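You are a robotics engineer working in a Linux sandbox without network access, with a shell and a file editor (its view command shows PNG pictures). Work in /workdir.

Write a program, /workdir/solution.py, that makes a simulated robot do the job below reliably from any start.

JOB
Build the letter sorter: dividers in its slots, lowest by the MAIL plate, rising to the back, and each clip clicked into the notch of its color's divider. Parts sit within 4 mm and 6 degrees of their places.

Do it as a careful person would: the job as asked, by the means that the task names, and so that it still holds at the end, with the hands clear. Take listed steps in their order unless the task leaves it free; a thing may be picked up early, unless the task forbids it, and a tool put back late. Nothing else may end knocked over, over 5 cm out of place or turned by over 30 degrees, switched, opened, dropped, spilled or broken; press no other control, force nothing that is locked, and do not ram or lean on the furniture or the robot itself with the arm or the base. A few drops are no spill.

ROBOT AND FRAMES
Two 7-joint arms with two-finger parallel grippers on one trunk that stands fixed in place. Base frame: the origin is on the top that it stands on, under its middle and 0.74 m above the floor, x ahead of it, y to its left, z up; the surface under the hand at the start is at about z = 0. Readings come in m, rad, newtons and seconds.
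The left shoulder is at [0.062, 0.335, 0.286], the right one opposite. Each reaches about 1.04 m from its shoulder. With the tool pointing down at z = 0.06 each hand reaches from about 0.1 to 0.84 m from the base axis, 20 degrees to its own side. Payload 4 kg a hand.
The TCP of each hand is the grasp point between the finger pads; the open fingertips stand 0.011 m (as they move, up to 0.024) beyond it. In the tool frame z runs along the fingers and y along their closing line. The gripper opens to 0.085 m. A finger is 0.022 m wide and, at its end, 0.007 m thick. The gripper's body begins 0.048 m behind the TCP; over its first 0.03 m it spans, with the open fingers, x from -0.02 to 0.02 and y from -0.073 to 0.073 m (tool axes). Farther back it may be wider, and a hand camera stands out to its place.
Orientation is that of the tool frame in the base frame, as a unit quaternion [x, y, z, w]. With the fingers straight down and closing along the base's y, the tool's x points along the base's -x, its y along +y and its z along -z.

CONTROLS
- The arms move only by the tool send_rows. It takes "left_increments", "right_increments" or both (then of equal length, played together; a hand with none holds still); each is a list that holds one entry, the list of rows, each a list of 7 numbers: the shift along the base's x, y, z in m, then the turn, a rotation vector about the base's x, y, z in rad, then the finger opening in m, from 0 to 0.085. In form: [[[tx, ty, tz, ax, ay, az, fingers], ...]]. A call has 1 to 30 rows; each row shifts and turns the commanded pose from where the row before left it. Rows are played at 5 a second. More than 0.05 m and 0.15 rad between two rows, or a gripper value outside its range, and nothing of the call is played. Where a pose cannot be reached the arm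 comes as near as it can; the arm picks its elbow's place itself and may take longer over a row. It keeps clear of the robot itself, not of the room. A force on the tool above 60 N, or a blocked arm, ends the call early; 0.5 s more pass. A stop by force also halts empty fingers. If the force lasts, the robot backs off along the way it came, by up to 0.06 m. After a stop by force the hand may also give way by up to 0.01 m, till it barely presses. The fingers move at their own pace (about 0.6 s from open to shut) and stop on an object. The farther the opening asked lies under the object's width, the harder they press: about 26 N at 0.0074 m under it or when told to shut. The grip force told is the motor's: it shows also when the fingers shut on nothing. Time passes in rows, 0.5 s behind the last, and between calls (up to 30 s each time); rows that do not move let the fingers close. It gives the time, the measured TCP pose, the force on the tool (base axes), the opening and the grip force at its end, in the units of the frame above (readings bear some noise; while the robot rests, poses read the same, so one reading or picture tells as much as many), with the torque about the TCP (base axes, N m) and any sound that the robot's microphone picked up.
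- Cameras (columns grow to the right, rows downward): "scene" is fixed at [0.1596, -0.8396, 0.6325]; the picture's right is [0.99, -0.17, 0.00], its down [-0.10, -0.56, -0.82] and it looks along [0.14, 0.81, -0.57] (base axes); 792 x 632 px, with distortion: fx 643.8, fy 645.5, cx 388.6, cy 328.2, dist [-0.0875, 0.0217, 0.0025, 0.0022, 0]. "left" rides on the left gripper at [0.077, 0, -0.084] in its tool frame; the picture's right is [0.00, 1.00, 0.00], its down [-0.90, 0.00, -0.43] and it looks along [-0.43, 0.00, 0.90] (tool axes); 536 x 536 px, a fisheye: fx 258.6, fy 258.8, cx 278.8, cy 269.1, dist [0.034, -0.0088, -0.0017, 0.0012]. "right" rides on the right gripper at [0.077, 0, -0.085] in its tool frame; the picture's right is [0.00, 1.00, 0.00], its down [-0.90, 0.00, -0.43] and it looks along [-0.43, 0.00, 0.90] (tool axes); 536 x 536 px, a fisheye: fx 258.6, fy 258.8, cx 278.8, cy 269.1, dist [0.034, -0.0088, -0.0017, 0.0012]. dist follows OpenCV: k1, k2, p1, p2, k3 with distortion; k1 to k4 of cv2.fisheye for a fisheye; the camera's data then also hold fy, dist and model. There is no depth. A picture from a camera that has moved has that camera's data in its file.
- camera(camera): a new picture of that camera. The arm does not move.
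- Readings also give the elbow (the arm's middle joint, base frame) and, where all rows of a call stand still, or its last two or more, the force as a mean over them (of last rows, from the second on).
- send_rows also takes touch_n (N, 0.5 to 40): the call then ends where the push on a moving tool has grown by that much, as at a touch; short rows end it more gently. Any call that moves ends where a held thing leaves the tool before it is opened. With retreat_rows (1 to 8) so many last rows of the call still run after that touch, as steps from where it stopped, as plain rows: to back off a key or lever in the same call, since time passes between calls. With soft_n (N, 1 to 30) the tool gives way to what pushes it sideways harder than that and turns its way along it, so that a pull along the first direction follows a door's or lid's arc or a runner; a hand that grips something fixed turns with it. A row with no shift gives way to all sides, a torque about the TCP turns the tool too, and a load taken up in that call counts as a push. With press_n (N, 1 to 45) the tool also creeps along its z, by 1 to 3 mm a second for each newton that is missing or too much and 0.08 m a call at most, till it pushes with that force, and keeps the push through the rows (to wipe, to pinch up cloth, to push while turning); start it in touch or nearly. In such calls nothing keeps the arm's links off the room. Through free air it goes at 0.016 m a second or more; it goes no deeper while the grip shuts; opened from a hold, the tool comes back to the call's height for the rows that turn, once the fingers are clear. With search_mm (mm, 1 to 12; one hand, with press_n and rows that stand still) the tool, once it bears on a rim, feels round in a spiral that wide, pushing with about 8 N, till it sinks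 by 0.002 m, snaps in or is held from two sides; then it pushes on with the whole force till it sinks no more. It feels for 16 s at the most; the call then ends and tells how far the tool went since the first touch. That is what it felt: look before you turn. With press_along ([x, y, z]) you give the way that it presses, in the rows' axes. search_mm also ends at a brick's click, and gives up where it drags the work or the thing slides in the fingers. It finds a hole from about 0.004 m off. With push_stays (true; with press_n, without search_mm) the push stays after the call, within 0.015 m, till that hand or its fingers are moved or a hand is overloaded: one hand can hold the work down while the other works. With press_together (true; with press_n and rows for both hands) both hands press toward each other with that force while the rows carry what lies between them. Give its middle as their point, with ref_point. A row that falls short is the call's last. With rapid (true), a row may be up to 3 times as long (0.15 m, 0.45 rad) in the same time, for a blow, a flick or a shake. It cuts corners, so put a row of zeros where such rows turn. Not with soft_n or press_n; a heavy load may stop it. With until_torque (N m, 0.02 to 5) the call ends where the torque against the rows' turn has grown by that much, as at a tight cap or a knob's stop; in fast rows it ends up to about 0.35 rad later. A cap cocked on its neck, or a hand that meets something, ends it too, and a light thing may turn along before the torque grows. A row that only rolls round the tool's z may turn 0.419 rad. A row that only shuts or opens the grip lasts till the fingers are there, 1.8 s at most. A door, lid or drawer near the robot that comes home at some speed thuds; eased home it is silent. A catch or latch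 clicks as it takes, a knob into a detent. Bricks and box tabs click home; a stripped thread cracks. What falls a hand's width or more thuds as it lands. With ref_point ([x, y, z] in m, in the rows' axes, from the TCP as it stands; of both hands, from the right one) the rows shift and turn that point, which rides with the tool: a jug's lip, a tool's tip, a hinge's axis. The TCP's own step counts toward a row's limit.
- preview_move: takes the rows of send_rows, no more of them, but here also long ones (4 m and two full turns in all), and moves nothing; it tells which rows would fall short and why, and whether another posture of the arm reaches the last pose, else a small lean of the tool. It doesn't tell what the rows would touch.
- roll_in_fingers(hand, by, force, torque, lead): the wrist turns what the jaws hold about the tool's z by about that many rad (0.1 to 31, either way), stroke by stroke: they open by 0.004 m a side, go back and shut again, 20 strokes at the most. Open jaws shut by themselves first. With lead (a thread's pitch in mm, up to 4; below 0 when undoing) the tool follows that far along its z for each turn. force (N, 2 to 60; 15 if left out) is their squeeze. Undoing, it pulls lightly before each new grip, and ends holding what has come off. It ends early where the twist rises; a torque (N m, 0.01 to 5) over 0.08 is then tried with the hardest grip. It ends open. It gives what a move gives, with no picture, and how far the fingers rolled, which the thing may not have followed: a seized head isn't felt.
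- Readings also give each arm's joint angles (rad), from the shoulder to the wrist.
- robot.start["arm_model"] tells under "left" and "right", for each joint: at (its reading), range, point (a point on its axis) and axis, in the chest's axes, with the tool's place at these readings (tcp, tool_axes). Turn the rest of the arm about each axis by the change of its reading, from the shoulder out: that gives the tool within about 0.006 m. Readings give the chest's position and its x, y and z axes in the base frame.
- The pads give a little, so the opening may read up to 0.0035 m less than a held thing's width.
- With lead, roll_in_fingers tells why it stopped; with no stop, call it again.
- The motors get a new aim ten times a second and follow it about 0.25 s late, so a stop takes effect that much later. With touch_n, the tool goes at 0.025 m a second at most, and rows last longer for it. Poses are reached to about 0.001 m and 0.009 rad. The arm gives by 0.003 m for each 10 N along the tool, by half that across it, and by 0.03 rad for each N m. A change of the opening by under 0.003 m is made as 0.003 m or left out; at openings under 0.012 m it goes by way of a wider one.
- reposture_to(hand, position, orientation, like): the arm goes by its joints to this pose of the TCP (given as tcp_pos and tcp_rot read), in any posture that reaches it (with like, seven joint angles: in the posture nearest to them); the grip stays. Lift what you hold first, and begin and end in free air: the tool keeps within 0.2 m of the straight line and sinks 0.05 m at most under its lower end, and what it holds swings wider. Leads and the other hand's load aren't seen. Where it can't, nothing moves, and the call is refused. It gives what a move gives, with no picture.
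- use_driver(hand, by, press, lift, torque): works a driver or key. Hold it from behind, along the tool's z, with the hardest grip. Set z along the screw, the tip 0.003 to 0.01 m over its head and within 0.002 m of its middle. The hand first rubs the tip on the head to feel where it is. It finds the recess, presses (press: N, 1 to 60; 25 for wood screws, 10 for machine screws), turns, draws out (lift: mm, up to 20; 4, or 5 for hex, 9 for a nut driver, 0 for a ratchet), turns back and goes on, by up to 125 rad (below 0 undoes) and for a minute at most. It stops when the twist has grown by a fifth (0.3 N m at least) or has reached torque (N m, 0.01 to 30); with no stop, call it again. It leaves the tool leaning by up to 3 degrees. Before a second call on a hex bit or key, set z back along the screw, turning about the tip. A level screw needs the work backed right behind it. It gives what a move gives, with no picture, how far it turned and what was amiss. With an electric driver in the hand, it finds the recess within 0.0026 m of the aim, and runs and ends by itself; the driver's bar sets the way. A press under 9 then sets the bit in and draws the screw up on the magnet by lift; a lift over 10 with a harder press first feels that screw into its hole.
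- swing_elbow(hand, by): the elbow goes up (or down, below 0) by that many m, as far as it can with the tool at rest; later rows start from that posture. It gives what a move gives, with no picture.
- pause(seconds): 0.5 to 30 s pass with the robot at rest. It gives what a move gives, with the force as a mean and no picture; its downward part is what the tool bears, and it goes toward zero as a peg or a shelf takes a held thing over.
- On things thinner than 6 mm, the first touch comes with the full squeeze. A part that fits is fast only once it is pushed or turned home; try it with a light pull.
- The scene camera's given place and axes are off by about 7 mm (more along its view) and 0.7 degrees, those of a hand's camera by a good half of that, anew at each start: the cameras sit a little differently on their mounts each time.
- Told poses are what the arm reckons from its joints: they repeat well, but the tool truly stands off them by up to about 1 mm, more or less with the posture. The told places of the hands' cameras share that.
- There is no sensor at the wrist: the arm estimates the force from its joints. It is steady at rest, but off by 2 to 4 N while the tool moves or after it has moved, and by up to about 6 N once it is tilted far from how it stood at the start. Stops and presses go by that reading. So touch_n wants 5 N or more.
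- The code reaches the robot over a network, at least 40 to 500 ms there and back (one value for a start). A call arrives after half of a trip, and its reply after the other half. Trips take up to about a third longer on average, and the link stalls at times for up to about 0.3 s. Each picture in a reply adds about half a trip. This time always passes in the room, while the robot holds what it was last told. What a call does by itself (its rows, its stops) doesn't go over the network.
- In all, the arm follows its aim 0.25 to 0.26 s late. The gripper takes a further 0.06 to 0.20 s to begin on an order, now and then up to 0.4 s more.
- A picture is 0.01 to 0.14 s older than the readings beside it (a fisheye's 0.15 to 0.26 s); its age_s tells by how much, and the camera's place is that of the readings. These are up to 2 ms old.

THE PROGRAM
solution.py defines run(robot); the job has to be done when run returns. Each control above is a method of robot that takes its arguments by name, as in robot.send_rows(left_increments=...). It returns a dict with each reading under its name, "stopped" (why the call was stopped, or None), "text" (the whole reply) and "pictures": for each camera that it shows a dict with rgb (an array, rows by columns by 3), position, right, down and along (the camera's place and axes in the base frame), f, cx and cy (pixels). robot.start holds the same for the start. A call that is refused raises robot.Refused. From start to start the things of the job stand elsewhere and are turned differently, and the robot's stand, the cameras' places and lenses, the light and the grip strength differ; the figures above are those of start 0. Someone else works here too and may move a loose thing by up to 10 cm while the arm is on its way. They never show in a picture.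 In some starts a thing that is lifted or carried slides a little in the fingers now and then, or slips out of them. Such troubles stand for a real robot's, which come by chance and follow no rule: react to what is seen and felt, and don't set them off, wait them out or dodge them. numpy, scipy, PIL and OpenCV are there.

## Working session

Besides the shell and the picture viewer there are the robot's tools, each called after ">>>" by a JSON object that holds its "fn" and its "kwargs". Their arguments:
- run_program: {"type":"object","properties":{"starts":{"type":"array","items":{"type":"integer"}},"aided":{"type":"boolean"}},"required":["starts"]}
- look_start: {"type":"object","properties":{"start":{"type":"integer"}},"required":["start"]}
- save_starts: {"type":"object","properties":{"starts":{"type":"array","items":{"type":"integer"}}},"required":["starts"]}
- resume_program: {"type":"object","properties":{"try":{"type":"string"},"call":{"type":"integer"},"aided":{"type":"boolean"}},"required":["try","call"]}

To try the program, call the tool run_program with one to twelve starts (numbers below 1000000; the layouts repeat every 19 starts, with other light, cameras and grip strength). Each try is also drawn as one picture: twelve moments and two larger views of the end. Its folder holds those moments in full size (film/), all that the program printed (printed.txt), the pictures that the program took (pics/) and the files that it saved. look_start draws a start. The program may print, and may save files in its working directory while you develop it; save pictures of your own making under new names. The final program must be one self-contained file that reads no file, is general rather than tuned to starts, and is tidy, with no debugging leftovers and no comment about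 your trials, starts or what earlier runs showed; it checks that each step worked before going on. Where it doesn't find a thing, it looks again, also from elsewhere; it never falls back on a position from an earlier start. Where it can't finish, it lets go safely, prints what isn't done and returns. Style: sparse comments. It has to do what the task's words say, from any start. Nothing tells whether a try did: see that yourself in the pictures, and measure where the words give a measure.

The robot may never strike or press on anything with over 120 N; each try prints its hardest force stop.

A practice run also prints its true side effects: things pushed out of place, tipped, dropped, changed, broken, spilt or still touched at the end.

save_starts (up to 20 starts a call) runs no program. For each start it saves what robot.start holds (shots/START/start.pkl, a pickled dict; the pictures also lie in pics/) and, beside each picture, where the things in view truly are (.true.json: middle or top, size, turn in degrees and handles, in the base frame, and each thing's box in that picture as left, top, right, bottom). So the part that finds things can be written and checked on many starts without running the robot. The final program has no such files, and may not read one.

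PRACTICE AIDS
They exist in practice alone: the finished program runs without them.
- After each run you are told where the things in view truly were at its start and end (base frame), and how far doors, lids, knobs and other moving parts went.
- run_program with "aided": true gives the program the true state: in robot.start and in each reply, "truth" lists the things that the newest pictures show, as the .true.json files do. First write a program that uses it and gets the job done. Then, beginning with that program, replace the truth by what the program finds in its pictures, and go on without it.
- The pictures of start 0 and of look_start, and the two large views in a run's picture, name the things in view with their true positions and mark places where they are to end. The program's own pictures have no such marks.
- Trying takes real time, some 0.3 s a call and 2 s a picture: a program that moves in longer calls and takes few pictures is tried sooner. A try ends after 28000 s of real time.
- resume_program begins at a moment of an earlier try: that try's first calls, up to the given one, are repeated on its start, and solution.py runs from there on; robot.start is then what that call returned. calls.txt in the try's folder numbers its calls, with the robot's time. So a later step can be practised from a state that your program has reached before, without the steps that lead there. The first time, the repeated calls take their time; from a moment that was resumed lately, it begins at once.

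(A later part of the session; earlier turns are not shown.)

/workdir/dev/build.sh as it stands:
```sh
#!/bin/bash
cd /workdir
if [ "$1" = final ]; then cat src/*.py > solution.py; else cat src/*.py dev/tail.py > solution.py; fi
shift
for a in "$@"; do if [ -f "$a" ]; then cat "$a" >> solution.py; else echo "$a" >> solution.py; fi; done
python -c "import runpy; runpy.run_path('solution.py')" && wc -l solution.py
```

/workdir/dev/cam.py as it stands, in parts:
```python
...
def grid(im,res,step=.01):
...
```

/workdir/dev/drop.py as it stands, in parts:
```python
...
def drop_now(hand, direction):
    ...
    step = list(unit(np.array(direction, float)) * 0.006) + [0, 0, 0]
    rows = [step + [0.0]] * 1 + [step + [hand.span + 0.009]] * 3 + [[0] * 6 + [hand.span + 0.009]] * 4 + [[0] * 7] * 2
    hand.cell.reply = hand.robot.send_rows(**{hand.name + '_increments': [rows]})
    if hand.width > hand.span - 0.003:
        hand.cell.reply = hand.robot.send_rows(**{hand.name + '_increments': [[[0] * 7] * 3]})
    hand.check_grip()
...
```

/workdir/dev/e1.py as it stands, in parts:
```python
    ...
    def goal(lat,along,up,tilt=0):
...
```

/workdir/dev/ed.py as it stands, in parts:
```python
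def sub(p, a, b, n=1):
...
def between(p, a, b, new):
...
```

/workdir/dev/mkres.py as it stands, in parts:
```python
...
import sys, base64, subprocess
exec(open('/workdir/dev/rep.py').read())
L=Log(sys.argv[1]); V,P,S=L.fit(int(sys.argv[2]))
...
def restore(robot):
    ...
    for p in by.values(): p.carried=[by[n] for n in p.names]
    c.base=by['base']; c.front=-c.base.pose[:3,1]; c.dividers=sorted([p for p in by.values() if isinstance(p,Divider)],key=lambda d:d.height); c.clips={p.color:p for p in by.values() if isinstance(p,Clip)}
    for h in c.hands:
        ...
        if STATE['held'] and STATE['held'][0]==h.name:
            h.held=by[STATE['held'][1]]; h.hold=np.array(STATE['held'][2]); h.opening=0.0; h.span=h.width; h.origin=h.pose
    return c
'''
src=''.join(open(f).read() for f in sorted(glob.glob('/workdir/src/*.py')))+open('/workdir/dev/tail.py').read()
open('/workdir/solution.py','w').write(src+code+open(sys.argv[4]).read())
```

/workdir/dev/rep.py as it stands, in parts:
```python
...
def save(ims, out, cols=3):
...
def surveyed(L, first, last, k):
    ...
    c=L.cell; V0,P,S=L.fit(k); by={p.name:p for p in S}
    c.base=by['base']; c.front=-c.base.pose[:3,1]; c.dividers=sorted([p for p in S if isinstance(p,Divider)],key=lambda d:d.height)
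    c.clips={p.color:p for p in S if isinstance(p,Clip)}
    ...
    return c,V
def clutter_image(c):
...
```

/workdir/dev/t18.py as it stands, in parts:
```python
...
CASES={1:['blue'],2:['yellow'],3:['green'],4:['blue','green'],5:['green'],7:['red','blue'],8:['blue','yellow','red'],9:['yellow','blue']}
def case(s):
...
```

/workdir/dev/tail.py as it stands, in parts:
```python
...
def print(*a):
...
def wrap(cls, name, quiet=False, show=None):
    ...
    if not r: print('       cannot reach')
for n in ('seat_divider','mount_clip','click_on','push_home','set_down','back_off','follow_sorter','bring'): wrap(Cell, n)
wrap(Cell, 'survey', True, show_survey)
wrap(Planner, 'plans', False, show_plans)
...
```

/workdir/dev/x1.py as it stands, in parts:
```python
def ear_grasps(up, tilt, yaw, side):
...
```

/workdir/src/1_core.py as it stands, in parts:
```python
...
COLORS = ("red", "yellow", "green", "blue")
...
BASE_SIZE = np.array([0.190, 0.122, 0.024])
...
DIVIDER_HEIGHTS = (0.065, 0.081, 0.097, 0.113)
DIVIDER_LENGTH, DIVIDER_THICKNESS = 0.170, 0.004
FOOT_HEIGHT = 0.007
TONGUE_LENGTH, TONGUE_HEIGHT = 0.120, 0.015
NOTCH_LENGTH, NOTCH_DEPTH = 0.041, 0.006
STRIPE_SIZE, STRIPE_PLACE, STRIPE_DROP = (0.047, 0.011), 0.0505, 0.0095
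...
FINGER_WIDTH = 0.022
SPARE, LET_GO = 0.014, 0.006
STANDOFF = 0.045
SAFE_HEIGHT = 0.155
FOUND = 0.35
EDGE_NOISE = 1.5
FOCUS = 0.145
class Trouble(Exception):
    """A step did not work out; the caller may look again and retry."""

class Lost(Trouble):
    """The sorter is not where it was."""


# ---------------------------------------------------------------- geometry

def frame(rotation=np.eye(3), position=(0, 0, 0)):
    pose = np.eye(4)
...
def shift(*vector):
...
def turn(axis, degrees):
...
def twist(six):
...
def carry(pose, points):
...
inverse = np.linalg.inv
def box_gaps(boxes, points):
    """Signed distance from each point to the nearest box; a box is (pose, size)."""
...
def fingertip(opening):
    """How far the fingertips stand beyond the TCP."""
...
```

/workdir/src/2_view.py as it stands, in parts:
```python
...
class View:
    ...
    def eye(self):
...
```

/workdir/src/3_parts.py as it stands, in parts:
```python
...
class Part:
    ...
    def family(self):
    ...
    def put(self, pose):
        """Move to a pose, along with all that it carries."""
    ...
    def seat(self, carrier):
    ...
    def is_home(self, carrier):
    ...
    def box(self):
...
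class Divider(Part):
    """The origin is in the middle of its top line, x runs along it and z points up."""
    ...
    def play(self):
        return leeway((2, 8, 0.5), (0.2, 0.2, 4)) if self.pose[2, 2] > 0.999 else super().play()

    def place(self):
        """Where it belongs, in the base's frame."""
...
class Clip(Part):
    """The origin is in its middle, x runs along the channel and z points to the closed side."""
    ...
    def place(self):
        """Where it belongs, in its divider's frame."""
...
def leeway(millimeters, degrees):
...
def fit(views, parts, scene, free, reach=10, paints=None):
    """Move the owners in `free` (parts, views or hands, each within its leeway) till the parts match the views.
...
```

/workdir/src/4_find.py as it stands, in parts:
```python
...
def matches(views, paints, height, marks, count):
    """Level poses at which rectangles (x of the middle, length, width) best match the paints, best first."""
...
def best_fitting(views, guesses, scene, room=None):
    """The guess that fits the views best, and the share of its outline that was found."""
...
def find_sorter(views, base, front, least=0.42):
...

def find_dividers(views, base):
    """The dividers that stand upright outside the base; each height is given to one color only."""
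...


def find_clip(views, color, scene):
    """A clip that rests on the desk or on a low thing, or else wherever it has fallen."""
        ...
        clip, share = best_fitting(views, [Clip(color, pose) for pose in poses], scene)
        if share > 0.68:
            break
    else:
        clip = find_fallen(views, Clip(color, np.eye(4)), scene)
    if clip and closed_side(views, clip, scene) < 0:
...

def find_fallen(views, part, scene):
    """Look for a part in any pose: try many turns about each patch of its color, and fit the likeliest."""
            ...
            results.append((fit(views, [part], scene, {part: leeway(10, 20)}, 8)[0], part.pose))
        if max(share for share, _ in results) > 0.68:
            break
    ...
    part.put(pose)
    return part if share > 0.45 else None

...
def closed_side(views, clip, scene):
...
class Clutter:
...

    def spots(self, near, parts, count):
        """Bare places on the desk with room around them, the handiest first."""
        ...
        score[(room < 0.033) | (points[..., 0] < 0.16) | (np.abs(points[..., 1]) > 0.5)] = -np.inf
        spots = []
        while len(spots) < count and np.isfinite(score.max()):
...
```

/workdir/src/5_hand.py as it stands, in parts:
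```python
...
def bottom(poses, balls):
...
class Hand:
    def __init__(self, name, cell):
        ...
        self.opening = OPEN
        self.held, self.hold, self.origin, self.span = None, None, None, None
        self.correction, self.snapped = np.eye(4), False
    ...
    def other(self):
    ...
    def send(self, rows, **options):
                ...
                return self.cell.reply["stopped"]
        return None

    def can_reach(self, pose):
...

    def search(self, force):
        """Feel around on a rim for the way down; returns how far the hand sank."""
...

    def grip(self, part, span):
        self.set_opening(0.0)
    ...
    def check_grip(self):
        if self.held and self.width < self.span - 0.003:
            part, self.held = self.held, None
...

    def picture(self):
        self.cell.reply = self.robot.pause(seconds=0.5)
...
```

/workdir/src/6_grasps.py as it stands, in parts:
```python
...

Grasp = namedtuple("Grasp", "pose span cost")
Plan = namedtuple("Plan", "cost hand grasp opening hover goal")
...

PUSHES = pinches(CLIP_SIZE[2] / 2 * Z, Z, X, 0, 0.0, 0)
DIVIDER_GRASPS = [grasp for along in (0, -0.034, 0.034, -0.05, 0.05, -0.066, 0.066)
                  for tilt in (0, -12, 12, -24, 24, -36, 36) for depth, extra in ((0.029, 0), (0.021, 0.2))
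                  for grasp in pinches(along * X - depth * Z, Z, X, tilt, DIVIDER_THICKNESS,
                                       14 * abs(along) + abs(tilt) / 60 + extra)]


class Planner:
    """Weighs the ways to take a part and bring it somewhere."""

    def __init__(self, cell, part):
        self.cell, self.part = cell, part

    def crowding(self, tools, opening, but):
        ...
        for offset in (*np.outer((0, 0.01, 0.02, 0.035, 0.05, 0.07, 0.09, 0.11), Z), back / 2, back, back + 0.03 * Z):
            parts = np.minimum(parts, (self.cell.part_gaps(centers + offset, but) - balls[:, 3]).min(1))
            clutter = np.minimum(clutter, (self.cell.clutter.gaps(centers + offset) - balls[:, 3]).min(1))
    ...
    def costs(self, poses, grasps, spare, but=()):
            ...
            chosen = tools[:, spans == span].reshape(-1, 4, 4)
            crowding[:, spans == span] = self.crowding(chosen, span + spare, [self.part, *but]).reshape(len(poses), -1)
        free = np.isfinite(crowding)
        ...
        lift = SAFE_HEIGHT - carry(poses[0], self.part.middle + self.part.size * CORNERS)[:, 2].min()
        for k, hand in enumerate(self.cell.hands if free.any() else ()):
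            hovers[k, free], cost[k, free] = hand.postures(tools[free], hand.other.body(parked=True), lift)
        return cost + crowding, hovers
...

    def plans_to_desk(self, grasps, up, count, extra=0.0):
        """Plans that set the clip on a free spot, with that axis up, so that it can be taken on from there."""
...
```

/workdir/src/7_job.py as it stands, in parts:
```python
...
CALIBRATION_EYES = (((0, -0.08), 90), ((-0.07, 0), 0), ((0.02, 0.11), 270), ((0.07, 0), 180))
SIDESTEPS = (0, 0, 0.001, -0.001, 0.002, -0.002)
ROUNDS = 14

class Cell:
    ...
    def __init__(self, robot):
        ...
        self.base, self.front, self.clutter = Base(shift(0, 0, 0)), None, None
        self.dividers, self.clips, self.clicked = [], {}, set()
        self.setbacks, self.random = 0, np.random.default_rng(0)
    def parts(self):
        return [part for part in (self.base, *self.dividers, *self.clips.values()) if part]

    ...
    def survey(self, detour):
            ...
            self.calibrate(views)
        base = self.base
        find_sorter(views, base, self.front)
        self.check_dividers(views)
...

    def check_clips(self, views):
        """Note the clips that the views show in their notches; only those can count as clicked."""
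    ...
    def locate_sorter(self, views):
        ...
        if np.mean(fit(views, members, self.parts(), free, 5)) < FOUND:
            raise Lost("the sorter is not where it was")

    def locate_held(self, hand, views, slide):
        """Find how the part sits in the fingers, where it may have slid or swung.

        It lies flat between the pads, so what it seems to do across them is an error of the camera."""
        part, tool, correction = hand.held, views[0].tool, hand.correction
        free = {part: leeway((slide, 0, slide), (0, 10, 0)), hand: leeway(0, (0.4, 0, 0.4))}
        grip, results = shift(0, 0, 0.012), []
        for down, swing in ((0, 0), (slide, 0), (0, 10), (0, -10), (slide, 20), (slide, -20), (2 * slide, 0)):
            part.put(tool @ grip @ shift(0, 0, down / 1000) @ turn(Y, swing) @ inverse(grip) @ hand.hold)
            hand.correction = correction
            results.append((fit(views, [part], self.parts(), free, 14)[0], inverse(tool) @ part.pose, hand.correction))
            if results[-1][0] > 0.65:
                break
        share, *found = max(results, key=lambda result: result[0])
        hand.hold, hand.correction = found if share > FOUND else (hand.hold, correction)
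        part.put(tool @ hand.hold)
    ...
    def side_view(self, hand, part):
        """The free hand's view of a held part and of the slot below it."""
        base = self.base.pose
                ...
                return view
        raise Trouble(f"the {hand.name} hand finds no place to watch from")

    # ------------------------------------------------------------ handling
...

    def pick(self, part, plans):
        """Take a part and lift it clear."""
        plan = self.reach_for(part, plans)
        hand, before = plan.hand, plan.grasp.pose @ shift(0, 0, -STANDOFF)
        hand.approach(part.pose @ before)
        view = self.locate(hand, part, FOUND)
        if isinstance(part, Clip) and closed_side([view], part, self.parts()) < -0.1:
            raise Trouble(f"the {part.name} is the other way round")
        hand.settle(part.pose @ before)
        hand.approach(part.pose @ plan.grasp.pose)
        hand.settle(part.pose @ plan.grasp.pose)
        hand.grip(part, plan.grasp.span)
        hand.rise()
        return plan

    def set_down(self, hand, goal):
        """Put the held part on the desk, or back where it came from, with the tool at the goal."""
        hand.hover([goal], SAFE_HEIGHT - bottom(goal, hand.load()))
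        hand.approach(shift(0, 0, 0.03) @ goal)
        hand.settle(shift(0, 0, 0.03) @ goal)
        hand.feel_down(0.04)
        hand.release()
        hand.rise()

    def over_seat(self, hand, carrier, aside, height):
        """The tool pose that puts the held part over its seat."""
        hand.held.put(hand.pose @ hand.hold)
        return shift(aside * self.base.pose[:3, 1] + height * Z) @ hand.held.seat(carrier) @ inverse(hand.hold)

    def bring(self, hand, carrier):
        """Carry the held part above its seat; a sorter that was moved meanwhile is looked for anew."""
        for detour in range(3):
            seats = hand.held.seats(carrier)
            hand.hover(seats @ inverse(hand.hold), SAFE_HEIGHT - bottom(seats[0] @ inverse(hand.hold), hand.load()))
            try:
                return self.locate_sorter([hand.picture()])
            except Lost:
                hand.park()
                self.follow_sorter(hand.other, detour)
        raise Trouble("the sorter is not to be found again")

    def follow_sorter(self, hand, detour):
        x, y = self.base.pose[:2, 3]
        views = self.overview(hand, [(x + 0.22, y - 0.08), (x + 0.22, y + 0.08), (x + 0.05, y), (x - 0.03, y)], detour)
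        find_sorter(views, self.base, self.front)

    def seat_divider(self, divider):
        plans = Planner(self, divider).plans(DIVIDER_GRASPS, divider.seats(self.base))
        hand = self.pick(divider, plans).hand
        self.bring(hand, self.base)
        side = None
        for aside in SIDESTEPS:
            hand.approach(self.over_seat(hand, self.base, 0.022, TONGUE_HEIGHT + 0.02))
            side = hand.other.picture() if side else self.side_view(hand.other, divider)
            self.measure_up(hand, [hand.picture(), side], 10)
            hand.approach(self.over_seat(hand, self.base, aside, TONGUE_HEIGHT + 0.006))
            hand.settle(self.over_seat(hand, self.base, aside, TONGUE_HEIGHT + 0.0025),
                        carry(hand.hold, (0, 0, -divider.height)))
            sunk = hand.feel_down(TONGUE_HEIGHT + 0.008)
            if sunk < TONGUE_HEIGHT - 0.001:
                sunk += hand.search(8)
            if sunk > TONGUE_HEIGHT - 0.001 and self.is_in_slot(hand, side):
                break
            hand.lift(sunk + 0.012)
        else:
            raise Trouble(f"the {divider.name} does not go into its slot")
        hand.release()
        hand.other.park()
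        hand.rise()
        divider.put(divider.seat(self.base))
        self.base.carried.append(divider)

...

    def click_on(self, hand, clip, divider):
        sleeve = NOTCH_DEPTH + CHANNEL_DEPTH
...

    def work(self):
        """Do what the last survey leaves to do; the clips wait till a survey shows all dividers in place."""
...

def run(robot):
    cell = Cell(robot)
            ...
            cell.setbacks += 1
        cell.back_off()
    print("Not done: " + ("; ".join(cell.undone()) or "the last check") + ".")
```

View /workdir/tmp/a.png

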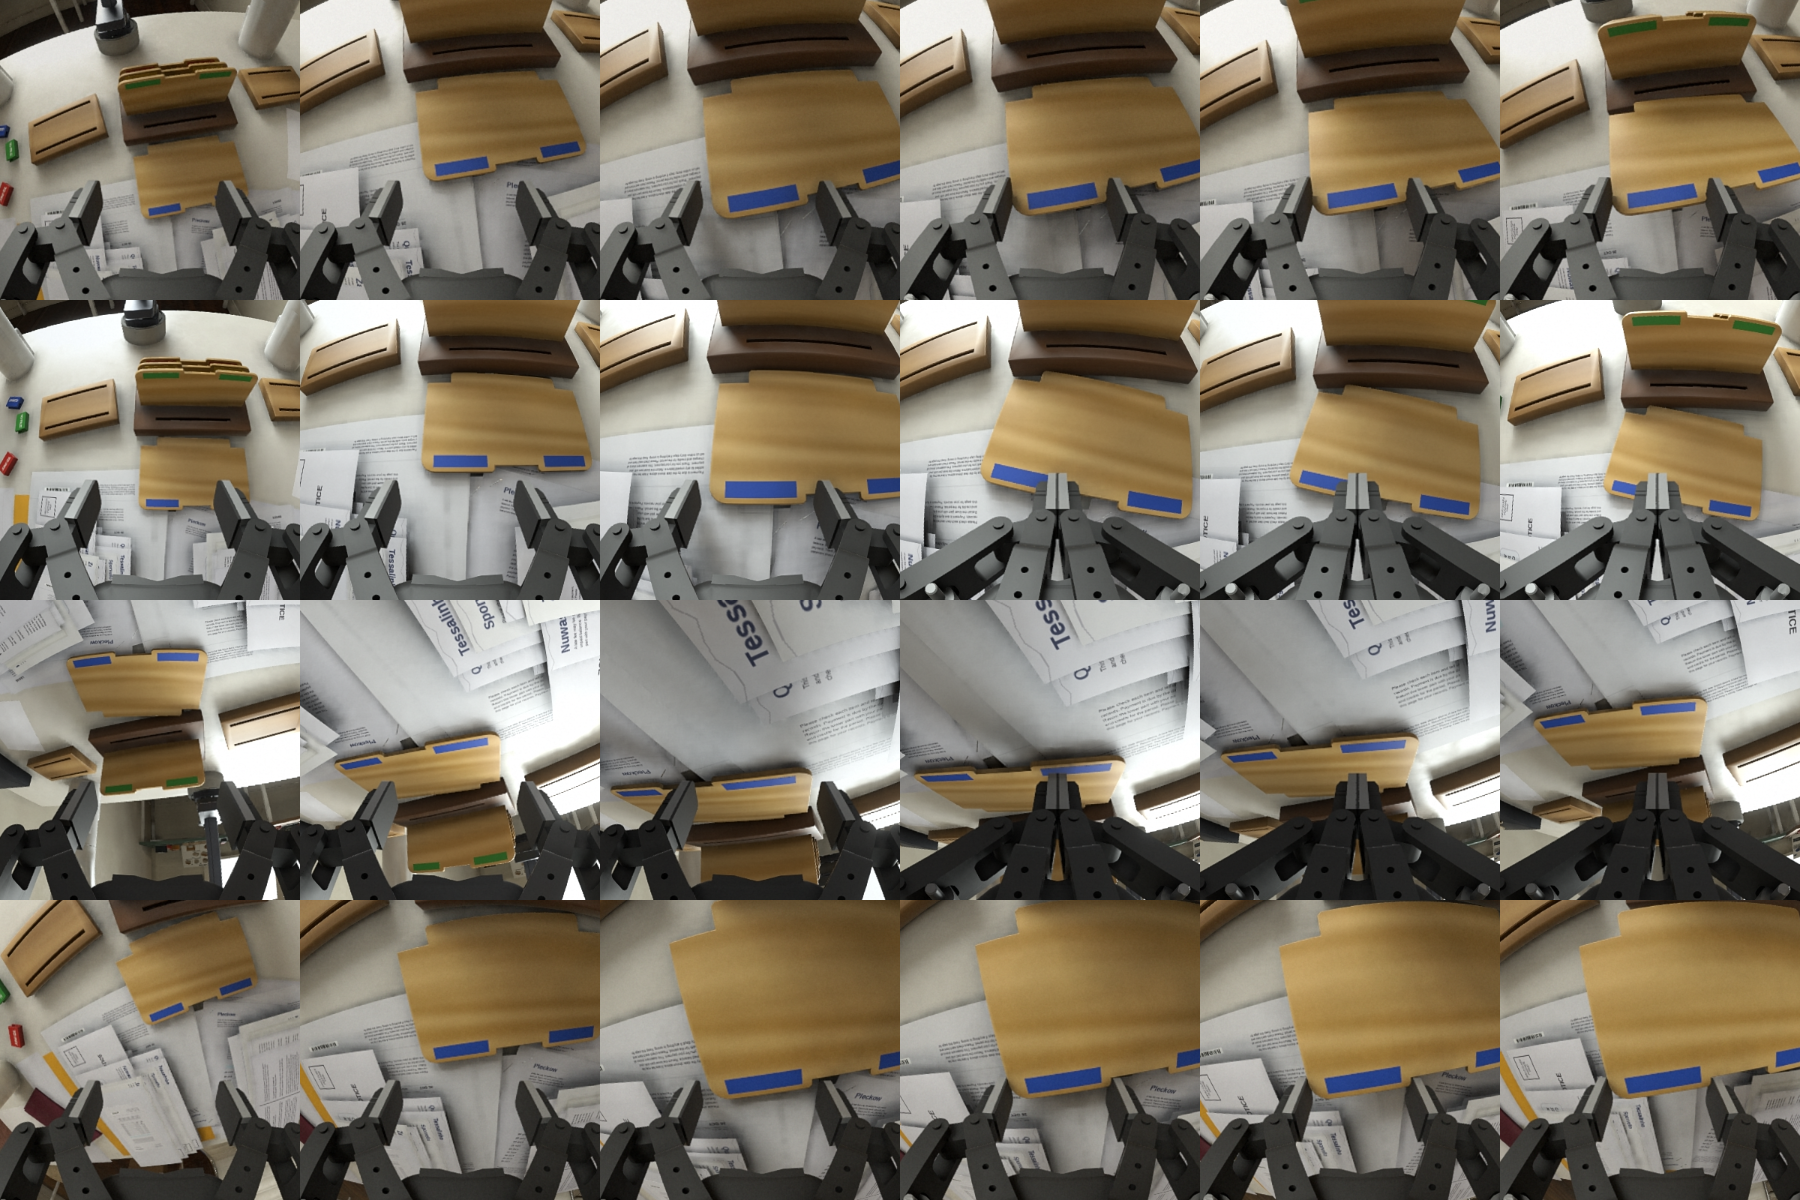

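```bash
cd /workdir && python - <<'E'
exec(open('dev/ed.py').read())
# ---- core
between('src/1_core.py','\n\nclass Lost(Trouble):','\n\n# ---------------------------------------------------------------- geometry','')
sub('src/1_core.py','SPARE, LET_GO = 0.014, 0.006','SPARE, LET_GO, SQUEEZE = 0.014, 0.006, 0.012')
# ---- parts
sub('src/3_parts.py','if self.pose[2, 2] > 0.999 else super().play()','if self.pose[2, 2] > 0.999 else leeway(8, 4)')
# ---- find
between('src/4_find.py','def find_dividers(','def find_clip(','''def find_standing(views, color, height, scene):
    """The best match for a divider that stands upright in its holder, and its share."""
    stripes = [(side * STRIPE_PLACE, STRIPE_SIZE[0], 0.005) for side in (-1, 1)]
    guesses = [Divider(color, height, pose @ shift(0, 0, STRIPE_DROP))
               for pose in matches(views, [color], FOOT_HEIGHT + height - STRIPE_DROP, stripes, 1)]
    return best_fitting(views, guesses, scene, leeway((10, 10, 1), (0.3, 0.5, 5)))


def identify_dividers(views, scene):
    """The standing dividers, lowest first; each height is given to one color only."""
    options = {key: find_standing(views, *key, scene) for key in itertools.product(COLORS, DIVIDER_HEIGHTS)}
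    dividers = max(([options[key] for key in zip(order, DIVIDER_HEIGHTS)] for order in itertools.permutations(COLORS)),
                   key=lambda row: sum(share ** 2 for _, share in row))
    dividers = [divider for divider, _ in dividers if divider]
    shares = [fit(views, [divider], scene + dividers, {divider: divider.play()}, 4)[0] for divider in dividers]
    if len(dividers) < len(COLORS) or min(shares) < FOUND:
        raise Trouble("not all dividers are to be seen")
    return dividers


def find_divider(views, color, height, scene):
    """A divider that stands in its holder, or else wherever it has fallen."""
    standing, share = find_standing(views, color, height, scene)
    fallen = share < SURE and find_fallen(views, Divider(color, height, np.eye(4)), scene, max(share, LIKELY))
    return fallen or (standing if share > LIKELY else None)


''')
sub('src/4_find.py','''        if share > 0.68:
            break
    else:
        clip = find_fallen(views, Clip(color, np.eye(4)), scene)''','''        if share > SURE:
            break
    else:
        clip = find_fallen(views, Clip(color, np.eye(4)), scene, LIKELY)''')
sub('src/4_find.py','def find_fallen(views, part, scene):','def find_fallen(views, part, scene, least):')
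sub('src/4_find.py','in results) > 0.68:','in results) > SURE:')
sub('src/4_find.py','return part if share > 0.45 else None','return part if share > least else None')
sub('src/1_core.py','FOUND = 0.35\n','# Shares of a part\'s outline that a picture has to bear out.\nFOUND, LIKELY, SURE = 0.35, 0.5, 0.68\n')
between('src/4_find.py','    def spots(self','        spots = []','''    def spots(self, part, others, count):
        """Places with room to lay a part down, the handiest first; a clip wants bare desk."""
        points, boxes = np.dstack([self.grid.xy, np.full(self.bare.shape, 0.01)]), [other.box() for other in others]
        radius = np.linalg.norm(part.size) / 2 + 0.008
        room = np.minimum(self.bare if isinstance(part, Clip) else self.gaps(points), box_gaps(boxes, points)) - radius
        above = np.minimum(self.gaps(points + 0.08 * Z), box_gaps(boxes, points + 0.08 * Z))
        outward = np.clip(np.abs(points[..., 1]) - 0.35, 0, None)
        score = 3 * np.minimum(room, 0.027) + np.minimum(above, 0.12) - outward
        score -= 0.4 * np.linalg.norm(points - part.pose[:3, 3], axis=2)
        score[(room < 0) | (points[..., 0] < 0.16) | (outward > 0.15)] = -np.inf
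''')
# ---- hand
sub('src/5_hand.py','self.held, self.hold, self.origin, self.span = None, None, None, None','self.held, self.hold, self.origin, self.grasp = None, None, None, None')
between('src/5_hand.py','    def grip(self','    def picture(','''    def grip(self, part, grasp):
        self.set_opening(max(grasp.span - SQUEEZE, 0.0))
        if not -0.0025 < self.width - grasp.span < 0.0012:
            self.set_opening(grasp.span + SPARE)
            raise Trouble(f"the fingers did not close on the {part.name}")
        hold = inverse(self.pose) @ part.pose
        hold = twist(np.r_[0, 0, 0, np.cross((hold @ grasp.pose)[:3, 1], Y)]) @ hold
        self.hold = shift(-(hold @ grasp.pose)[1, 3] * Y) @ hold
        self.held, self.origin, self.grasp = part, self.pose, grasp

    def play(self, slide):
        """How far the held part may have slid and swung."""
        return leeway(3, (15, 2, 4)) if self.grasp.by_ear else leeway((slide, 0, slide), (0, 10, 0))

    def check_grip(self):
        if self.held and self.width < self.grasp.span - 0.003:
            part, self.held = self.held, None
            raise Trouble(f"the {part.name} slipped out of the fingers")

    def release(self):
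        self.held.put(self.pose @ self.hold)
        self.held = None
        self.set_opening(max(self.grasp.span + LET_GO, 0.013))

''')
# ---- grasps
sub('src/6_grasps.py','Grasp = namedtuple("Grasp", "pose span cost")','Grasp = namedtuple("Grasp", "pose span cost by_ear", defaults=[False])')
sub('src/6_grasps.py','''PUSHES = pinches''','''def ear_grasps(up, side, tilt):
    """A lying divider is pinched between a wall of its notch and its end, askew so as to pass the rounded corner.

    The finger in the notch goes as deep as the notch's floor and the board's underside allow."""
    across, toward = turn(Y, 10 * side)[:3, [0, 2]].T
    lean, depth, floor = np.radians(tilt), DIVIDER_THICKNESS - 0.0003, 0.0005 - NOTCH_DEPTH
    half = FINGER_WIDTH / 2 * np.cos(lean)
    outward = floor + (depth / np.tan(lean) - half if tilt > 0 else half - depth * np.tan(lean))
    span = 0.0661
    tip = side * (NOTCH_LENGTH * X + span * across) / 2 + outward * toward
    tip += (corner_drop(tilt) + DIVIDER_THICKNESS / 2 - depth) * up
    return [grasp._replace(by_ear=True) for grasp in pinches(tip, up, toward, tilt, span, 1 + 0.2 * (tilt < 0))
            if grasp.pose[:3, 0] @ up > -0.45]


PUSHES = pinches''')
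sub('src/6_grasps.py','''DIVIDER_GRASPS = [grasp for along in (0, -0.034, 0.034, -0.05, 0.05, -0.066, 0.066)
                  for tilt in (0, -12, 12, -24, 24, -36, 36) for depth, extra in ((0.029, 0), (0.021, 0.2))
                  for grasp in pinches(along * X - depth * Z, Z, X, tilt, DIVIDER_THICKNESS,
                                       14 * abs(along) + abs(tilt) / 60 + extra)]
''','''FACE_GRASPS = [grasp for along in (0, -0.034, 0.034, -0.05, 0.05, -0.066, 0.066)
               for tilt in (0, -12, 12, -24, 24, -36, 36) for depth, extra in ((0.029, 0), (0.021, 0.2))
               for grasp in pinches(along * X - depth * Z, Z, X, tilt, DIVIDER_THICKNESS,
                                    14 * abs(along) + abs(tilt) / 60 + extra)]
EAR_GRASPS = [grasp for key in itertools.product((Y, -Y), (-1, 1), (-25, 0, 34, 45)) for grasp in ear_grasps(*key)]
''')
sub('src/6_grasps.py','''    """Weighs the ways to take a part and bring it somewhere."""

    def __init__(self, cell, part):
        self.cell, self.part = cell, part
''','''    """Weighs the ways to take a part and bring it somewhere, as if the parts in `without` were gone."""

    def __init__(self, cell, part, without=()):
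        self.cell, self.part, self.ignored = cell, part, [part, *without]
''')
sub('src/6_grasps.py','''self.crowding(chosen, span + spare, [self.part, *but]).reshape(len(poses), -1)''','''self.crowding(chosen, span + spare, but).reshape(len(poses), -1)''')
sub('src/6_grasps.py','''self.cell.part_gaps(centers + offset, but) - balls''','''self.cell.part_gaps(centers + offset, [*self.ignored, *but]) - balls''')
sub('src/6_grasps.py','''        for k, hand in enumerate(self.cell.hands if free.any() else ()):
            hovers''','''        for k, hand in enumerate(self.cell.hands):
            if free.any() and not hand.held:
                hovers''')
between('src/6_grasps.py','    def plans_to_desk(',None,'''    def plans_to_desk(self, grasps, up, following, count, extra=0.0, spares=(SPARE, LET_GO)):
        """Plans that lay the part on a free spot, with that axis up, where one of the following grasps fits."""
        part = self.part
        rest = frame(np.array([np.roll(up, 1), np.cross(up, np.roll(up, 1)), up]), part.size @ np.abs(up) / 2 * Z)
        spots = self.cell.clutter.spots(part, [other for other in self.cell.parts() if other is not part], count)
        goals = np.array([shift(*spot, 0) @ turn(Z, yaw) @ rest @ shift(-part.middle)
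                          for spot in spots for yaw in range(0, 360, 30)])
        if not spots:
            return []
        onward = (self.costs(goals, following, spares[0])[0] + [grasp.cost for grasp in following]).min((0, 2))
        return self.plans(grasps, goals, onward + extra, spares=spares)

    def shifting_plans(self, count, extra=0.0):
        up = self.part.up
        return self.plans_to_desk(shifting_grasps(up), up, onward_grasps(up), count, extra)

    def clip_plans(self, divider):
        """A standing clip goes to its divider and any other is tipped, unless it had better be shifted first."""
        up = self.part.up
        for count in (5, 16):
            if up[2] > 0:
                plans = self.plans(onward_grasps(up), self.part.seats(divider), but=self.cell.base.carried)
            else:
                plans = self.plans_to_desk(onward_grasps(up), next_up(up), onward_grasps(next_up(up)), count)
            if not plans or plans[0].cost > 2:
                plans += self.shifting_plans(count, extra=2)
            if plans:
                break
        return sorted(plans, key=lambda plan: plan.cost)

    def divider_plans(self, base):
        """A standing divider is taken by its faces; a fallen one by an ear, if need be to lay it handier first."""
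        seats, up = self.part.seats(base), np.copysign(1, self.part.pose[2, 1]) * Y
        plans = self.plans(FACE_GRASPS, seats)
        if not plans or self.part.pose[2, 2] < 0.95:
            plans += self.plans(EAR_GRASPS, seats, spares=[LET_GO])
        if min((plan.cost for plan in plans), default=np.inf) > 4:
            tipping = [grasp for grasp in EAR_GRASPS if grasp.pose[2, 2] < -0.3]
            plans += self.plans_to_desk(EAR_GRASPS, up, tipping, 8, extra=2, spares=[LET_GO])
        return sorted(plans, key=lambda plan: plan.cost)
''')
E
python - <<'E'
exec(open('/workdir/dev/ed.py').read())
p='src/7_job.py'
sub(p,'ROUNDS = 14','ROUNDS, PATIENCE = 30, 10')
sub(p,'''        self.dividers, self.clips, self.clicked = [], {}, set()''','''        self.heights, self.dividers, self.clips, self.clicked = {}, {}, {}, set()''')
sub(p,'(self.base, *self.dividers, *self.clips.values())','(self.base, *self.dividers.values(), *self.clips.values())')
between(p,'        base = self.base\n        find_sorter(views, base, self.front)','    def check_clips','''        find_sorter(views, self.base, self.front)
        if self.heights:
            self.check_dividers(views)
        else:
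            self.dividers = {divider.color: divider for divider in identify_dividers(views, [self.base])}
            self.heights = {color: divider.height for color, divider in self.dividers.items()}
        self.check_clips(views)
        for color, height in self.heights.items():
            self.dividers[color] = self.dividers.get(color) or find_divider(views, color, height, self.parts())
        for color in COLORS:
            self.clips[color] = self.clips.get(color) or find_clip(views, color, self.parts())
        self.clutter = Clutter(views, self.parts())

    def check_dividers(self, views):
        """Keep in the base those dividers that the views show in their slots."""
        base = self.base
        known = {divider.color: divider for divider in base.carried}
        for color in sorted(self.heights, key=lambda color: color not in known):
            divider = known.get(color) or Divider(color, self.heights[color], base.pose)
            divider.put(divider.seat(base))
            share = fit(views, [divider], base.family(), {divider: leeway((0.5, 1.5, 0.1), (0.3, 0, 0.4))}, 6)[0]
            base.carried = [other for other in base.carried if other is not divider]
            if divider.is_home(base) and share > (FOUND if color in known else SURE):
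                base.carried.append(divider)
        self.dividers = {divider.color: divider for divider in base.carried}

''')
sub(p,'raise Lost("the sorter','raise Trouble("the sorter')
between(p,'    def locate_held(','        share, *found','''    def locate_held(self, hand, views, slide):
        """Find how the part sits in the fingers, where it may have slid or swung.

        Where it lies flat between the pads, what it seems to do across them is an error of the camera."""
        part, tool, correction = hand.held, views[0].tool, hand.correction
        free = {part: hand.play(slide)} | ({} if hand.grasp.by_ear else {hand: leeway(0, (0.4, 0, 0.4))})
        grip, results = shift(0, 0, 0.012), []
        for down, swing in ((0, 0), (slide, 0), (0, 10), (0, -10), (slide, 22), (slide, -22), (2 * slide, 0), (0, 40),
                            (0, -40)):
            part.put(tool @ grip @ shift(0, 0, down / 1000) @ turn(Y, swing) @ inverse(grip) @ hand.hold)
            hand.correction = correction
            results.append((fit(views, [part], self.parts(), free, 14)[0], inverse(tool) @ part.pose, hand.correction))
            if results[-1][0] > SURE:
                break
''')
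sub(p,'''        """The free hand's view of a held part and of the slot below it."""''','''        """The free hand's view of a held part and of the slot below it, if it finds a place to watch from."""''')
sub(p,'''        raise Trouble(f"the {hand.name} hand finds no place to watch from")
''','''        return None
''')
between(p,'    def pick(self','    def over_seat','''    def pick(self, part, plans):
        """Take a part and lift it clear."""
        plan = self.reach_for(part, plans)
        hand, grasp = plan.hand, plan.grasp
        before = grasp.pose @ shift(0, 0, -STANDOFF)
        hand.approach(part.pose @ before)
        view = self.locate(hand, part, FOUND)
        if isinstance(part, Clip) and closed_side([view], part, self.parts()) < -0.1:
            raise Trouble(f"the {part.name} is the other way round")
        hand.settle(part.pose @ before)
        if grasp.by_ear:
            hand.ground_fingertips(part.pose @ grasp.pose, grasp.span)
        else:
            hand.approach(part.pose @ grasp.pose)
            hand.settle(part.pose @ grasp.pose)
        hand.grip(part, grasp)
        hand.rise()
        if grasp.by_ear:
            self.locate_held(hand, [hand.picture()], 0)
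            hand.rise()
        return plan

    def set_down(self, hand, goal):
        """Put the held part on the desk, or back where it came from, with the tool at the goal."""
        hand.hover([goal], SAFE_HEIGHT - bottom(goal, hand.load()))
        hand.approach(shift(0, 0, 0.035) @ goal)
        hand.settle(shift(0, 0, 0.035) @ goal)
        hand.feel_down(0.045)
        hand.release()
        hand.rise()

    def lay_down(self, plan):
        part = plan.hand.held
        self.set_down(plan.hand, plan.goal @ inverse(plan.hand.hold))
        part.put(plan.goal)

    def fetch(self, part, plans_for):
        """Take a part so that it can go to its seat, after laying it handier where that is needed."""
        for _ in range(6):
            plan = self.pick(part, plans_for(Planner(self, part)))
            if plan.goal[2, 3] > BASE_SIZE[2]:
                return plan.hand
            self.lay_down(plan)
        raise Trouble(f"the {part.name} does not come upright")

''')
between(p,'    def bring(self','    def click_on','''    def bring(self, hand, carrier):
        """Carry the held part above its seat."""
        tools = hand.held.seats(carrier) @ inverse(hand.hold)
        hand.hover(tools, SAFE_HEIGHT - bottom(tools[0], hand.load()))
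        view = hand.picture()
        if hand.grasp.by_ear:
            self.locate_held(hand, [view], 0)
        else:
            self.locate_sorter([view])

    def insert(self, hand, divider):
        """Seat the held divider; it is measured from beside its slot, unless a taller one stands there."""
        self.bring(hand, self.base)
        beside = 0.022 * all(other.height < divider.height for other in self.base.carried)
        hand.approach(self.over_seat(hand, self.base, beside, TONGUE_HEIGHT + 0.02))
        watchers = [hand, hand.other] if self.side_view(hand.other, divider) else [hand]
        for aside in SIDESTEPS:
            views = [watcher.picture() for watcher in watchers]
            self.measure_up(hand, views, 10)
            hand.approach(self.over_seat(hand, self.base, aside, TONGUE_HEIGHT + 0.006))
            hand.settle(self.over_seat(hand, self.base, aside, TONGUE_HEIGHT + 0.0025),
                        carry(hand.hold, (0, 0, -divider.height)))
            sunk = hand.feel_down(TONGUE_HEIGHT + 0.008)
            if sunk < TONGUE_HEIGHT - 0.001 and not hand.grasp.by_ear:
                sunk += hand.search(8)
            if sunk > TONGUE_HEIGHT - 0.001 and self.is_in_slot(hand, views):
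                break
            hand.lift(sunk + 0.006)
            hand.approach(self.over_seat(hand, self.base, beside, TONGUE_HEIGHT + 0.02))
        else:
            raise Trouble(f"the {divider.name} does not go into its slot")
        hand.release()
        hand.other.park()
        hand.rise()
        divider.put(divider.seat(self.base))
        self.base.carried.append(divider)

    def is_in_slot(self, hand, last_views):
        views, divider = [view.hand.picture() for view in last_views], hand.held
        for view, last in zip(views, last_views):
            view.offset = last.offset
        share = fit(views, [divider], self.parts(), {divider: hand.play(5)}, 14)[0]
        tongue = carry(inverse(self.base.pose) @ divider.pose, [(x, 0, -divider.height) for x in (-0.06, 0.06)])
        return share > FOUND and tongue[:, 2].max() < BASE_SIZE[2] - TONGUE_HEIGHT + 0.005

    def free_clip(self, clip):
        """Lift out a divider next to a clip that has fallen between them, till the other hand has taken the clip."""
        base = self.base
        neighbors = sorted(base.carried, key=lambda other: abs((inverse(other.pose) @ clip.pose)[1, 3]))[:2]
        divider = min(neighbors, key=lambda other: min(
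            (plan.cost for plan in Planner(self, clip, other.family()).shifting_plans(5)), default=np.inf))
        plans = Planner(self, divider).plans(FACE_GRASPS, divider.pose[None])
        base.carried.remove(divider)
        holder = self.pick(divider, plans).hand
        holder.park()
        views = self.overview(holder.other, carry(base.pose, BASE_EYES)[:, :2], self.setbacks)
        self.clips[clip.color] = None
        self.clips[clip.color] = found = find_clip(views, clip.color, self.parts())
        if not found:
            raise Trouble(f"the {clip.name} is not to be seen")
        self.lay_down(self.pick(found, Planner(self, found).shifting_plans(16)))
        self.insert(holder, divider)

''')
between(p,'    def work(self','def run(','''    def seen(self, kind, color):
        part = (self.dividers if kind == "divider" else self.clips)[color]
        if not part:
            raise Trouble(f"the {color} {kind} is not to be seen")
        return part

    def seat_divider(self, divider):
        self.insert(self.fetch(divider, lambda planner: planner.divider_plans(self.base)), divider)

    def mount_clip(self, clip, divider):
        on_base = np.abs(carry(inverse(self.base.pose), clip.pose[:3, 3]) / BASE_SIZE)[:2].max() < 0.5
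        if clip in divider.carried:
            self.push_home(clip)
        elif on_base and not Planner(self, clip).clip_plans(divider):
            self.free_clip(clip)
            self.mount_clip(self.clips[clip.color], divider)
        else:
            self.click_on(self.fetch(clip, lambda planner: planner.clip_plans(divider)), clip, divider)

    def work(self):
        """Do what the last survey leaves to do; the clips wait till a survey shows all dividers in place."""
        loose = [color for color in self.heights if self.dividers[color] not in self.base.carried]
        for color in loose:
            self.seat_divider(self.seen("divider", color))
            self.setbacks = 0
        for color in () if loose else self.heights:
            if color not in self.clicked:
                self.mount_clip(self.seen("clip", color), self.dividers[color])
                self.setbacks = 0


''')
sub(p,'''        cell.back_off()
    print("Not''','''        cell.back_off()
        if cell.setbacks > PATIENCE:
            break
    print("Not''')
sub(p,'SIDESTEPS =','BASE_EYES = ((-0.08, 0.02, 0), (0.08, 0.02, 0), (0, 0.06, 0), (0, -0.02, 0))\nSIDESTEPS =')
sub('src/5_hand.py','''    def search(self''','''    def ground_fingertips(self, pose, span):
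        """Feel for what a thin part lies on, and stop where the closing fingers will just reach it."""
        advance = fingertip(span) - fingertip(self.width)
        above = shift(0, 0, 0.007) @ pose @ shift(0, 0, advance)
        self.approach(above)
        self.settle(above)
        self.feel_down(0.013)
        self.settle(self.pose @ shift(0, 0, -advance))

    def search(self''')
t='dev/tail.py'
sub(t,"self.width < self.span - 0.003","self.width < self.grasp.span - 0.003")
sub(t,"'back_off','follow_sorter','bring')","'back_off','free_clip','insert')")
sub(t,"wrap(Cell, 'survey', True","wrap(Cell, 'survey', True")
sub('dev/drop.py','hand.span','hand.grasp.span',0)
sub('dev/drop.py',"rows = [step + [0.0]] * 1","rows = [step + [hand.opening]] * 1")
sub('dev/drop.py',"[[0] * 7] * 2","[[0] * 6 + [hand.opening]] * 2")
sub('dev/drop.py',"[[[0] * 7] * 3]","[[[0] * 6 + [hand.opening]] * 3]")
sub('dev/rep.py',"c.dividers=sorted([p for p in S if isinstance(p,Divider)],key=lambda d:d.height)","c.dividers={d.color:d for d in sorted([p for p in S if isinstance(p,Divider)],key=lambda d:d.height)}; c.heights={k:d.height for k,d in c.dividers.items()}")
sub('dev/mkres.py',"c.dividers=sorted([p for p in by.values() if isinstance(p,Divider)],key=lambda d:d.height);","c.dividers={d.color:d for d in sorted([p for p in by.values() if isinstance(p,Divider)],key=lambda d:d.height)}; c.heights={k:d.height for k,d in c.dividers.items()};")
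sub('dev/mkres.py',"h.span=h.width","h.grasp=Grasp(inverse(h.hold),h.width,0)")
E
dev/build.sh dev; sed -n '/def costs/,/def whim/p' src/6_grasps.py
```

```text
1834 solution.py
    def costs(self, poses, grasps, spare, but=()):
        """The cost and the posture above for each hand, pose of the part and grasp, opened by `spare`."""
        tools = np.array(poses)[:, None] @ np.array([grasp.pose for grasp in grasps])
        spans = np.array([grasp.span for grasp in grasps])
        crowding = np.zeros(tools.shape[:2])
        for span in set(spans):
            chosen = tools[:, spans == span].reshape(-1, 4, 4)
            crowding[:, spans == span] = self.crowding(chosen, span + spare, but).reshape(len(poses), -1)
        free = np.isfinite(crowding)
        cost, hovers = np.full((2, *free.shape), np.inf), np.zeros((2, *free.shape, 7))
        lift = SAFE_HEIGHT - carry(poses[0], self.part.middle + self.part.size * CORNERS)[:, 2].min()
        for k, hand in enumerate(self.cell.hands):
            if free.any() and not hand.held:
                hovers[k, free], cost[k, free] = hand.postures(tools[free], hand.other.body(parked=True), lift)
        return cost + crowding, hovers

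    def whim(self, *shape):
```

```bash
cd /workdir/dev && cat > t19.py <<'E'
exec(open('t18.py').read().split("if __name__")[0])
Hand.park=lambda h: True
ims=[]
for s in map(int,sys.argv[1:] or CASES):
    L,c,V=case(s)
    c.overview=lambda hand,eyes,detour: [v for v in V if v.hand is hand]
    t=time.process_time()
    try: c.survey(1)
    except Trouble as e: print(s,e); continue
    print(s,'cpu %.0f'%(time.process_time()-t),'carried',[d.color for d in c.base.carried],'missing',[k for k,v in {**c.dividers}.items() if not v],[k for k,v in c.clips.items() if not v])
    for color,d in c.dividers.items():
        if d and d not in c.base.carried and color in CASES[s]:
            t=time.process_time(); P=Planner(c,d).divider_plans(c.base)
            print('   ',color,np.round(d.box()[0][:3,3]*1000),d.pose[2,:3],len(P),'cpu %.1f'%(time.process_time()-t))
            for p in P[:2]: print('         %.2f'%p.cost,p.hand.name,'ear' if p.grasp.by_ear else 'face','tilt %.0f'%np.degrees(np.arcsin(-p.grasp.pose[2,2])),'x.up %.2f'%(p.grasp.pose[:3,0]@d.up),'goal',np.round(p.goal[:3,3],2),'back at goal',-(p.goal@p.grasp.pose)[:3,2])
    im=clutter_image(c); ims.append(im)
save(ims,'a.png',2)
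E
python t19.py
```

```text
1 cpu 22 carried ['red', 'yellow', 'green'] missing [] []
    blue [338.  89.   8.] [ 0.04 -1.    0.01] 7 cpu 0.6
         1.91 left ear tilt 33 x.up 0.56 goal [0.25 0.09 0.12] back at goal [0.82 0.1  0.56]
         1.93 left ear tilt 44 x.up 0.71 goal [0.25 0.09 0.12] back at goal [ 0.7  -0.12  0.7 ]
2 cpu 22 carried ['red'] missing [] []
    yellow [132. 235.  24.] [-0.01 -0.83 -0.56] 0 cpu 2.0
3 cpu 23 carried ['red', 'yellow'] missing [] []
    green [350.  43.  21.] [-0.   -0.97 -0.25] 3 cpu 0.5
         2.78 left ear tilt 33 x.up 0.56 goal [0.28 0.04 0.11] back at goal [ 0.83 -0.1   0.55]
         2.89 left ear tilt 33 x.up 0.56 goal [0.28 0.04 0.11] back at goal [0.83 0.1  0.55]
4 cpu 41 carried ['red', 'yellow'] missing ['green'] []
    blue [368. 178.  21.] [-0.02  0.99 -0.14] 17 cpu 4.6
         4.38 left ear tilt 33 x.up 0.56 goal [0.3  0.19 0.12] back at goal [0.83 0.1  0.55]
         4.85 left ear tilt 33 x.up 0.56 goal [0.3  0.19 0.12] back at goal [ 0.83 -0.1   0.55]
5 cpu 24 carried ['red', 'yellow'] missing [] []
    green [347.  38.  22.] [-0.02 -0.97 -0.25] 3 cpu 0.5
         2.24 left ear tilt 33 x.up 0.56 goal [0.28 0.04 0.11] back at goal [ 0.83 -0.1   0.55]
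         2.58 left ear tilt 33 x.up 0.56 goal [0.28 0.04 0.11] back at goal [0.83 0.09 0.55]
7 cpu 58 carried [] missing [] ['red']
    red [180. 192.  59.] [-0.01 -0.    1.  ] 197 cpu 1.2
         0.01 right face tilt 90 x.up 0.00 goal [0.17 0.19 0.08] back at goal [-0. -0.  1.]
         0.20 right face tilt 90 x.up 0.00 goal [0.17 0.19 0.08] back at goal [-0. -0.  1.]
    blue [336. -57.  21.] [ 0.05  1.   -0.01] 14 cpu 5.0
         6.38 right ear tilt -25 x.up -0.42 goal [0.36 0.02 0.  ] back at goal [0.32 0.27 0.91]
         6.39 right ear tilt 0 x.up 0.00 goal [0.36 0.02 0.  ] back at goal [-0. -0.  1.]
8 the base is not to be seen
9 cpu 33 carried ['red'] missing [] ['red']
    yellow [262.  90.  64.] [-0.  0.  1.] 332 cpu 1.9
         0.12 right face tilt 90 x.up 0.00 goal [0.25 0.09 0.09] back at goal [-0.01 -0.    1.  ]
         0.14 right face tilt 90 x.up 0.00 goal [0.25 0.09 0.09] back at goal [-0.01 -0.    1.  ]
    blue [ 375. -287.   14.] [0.12 0.99 0.03] 1 cpu 0.5
         3.16 left ear tilt 33 x.up 0.56 goal [0.3  0.09 0.12] back at goal [ 0.83 -0.1   0.55]
```

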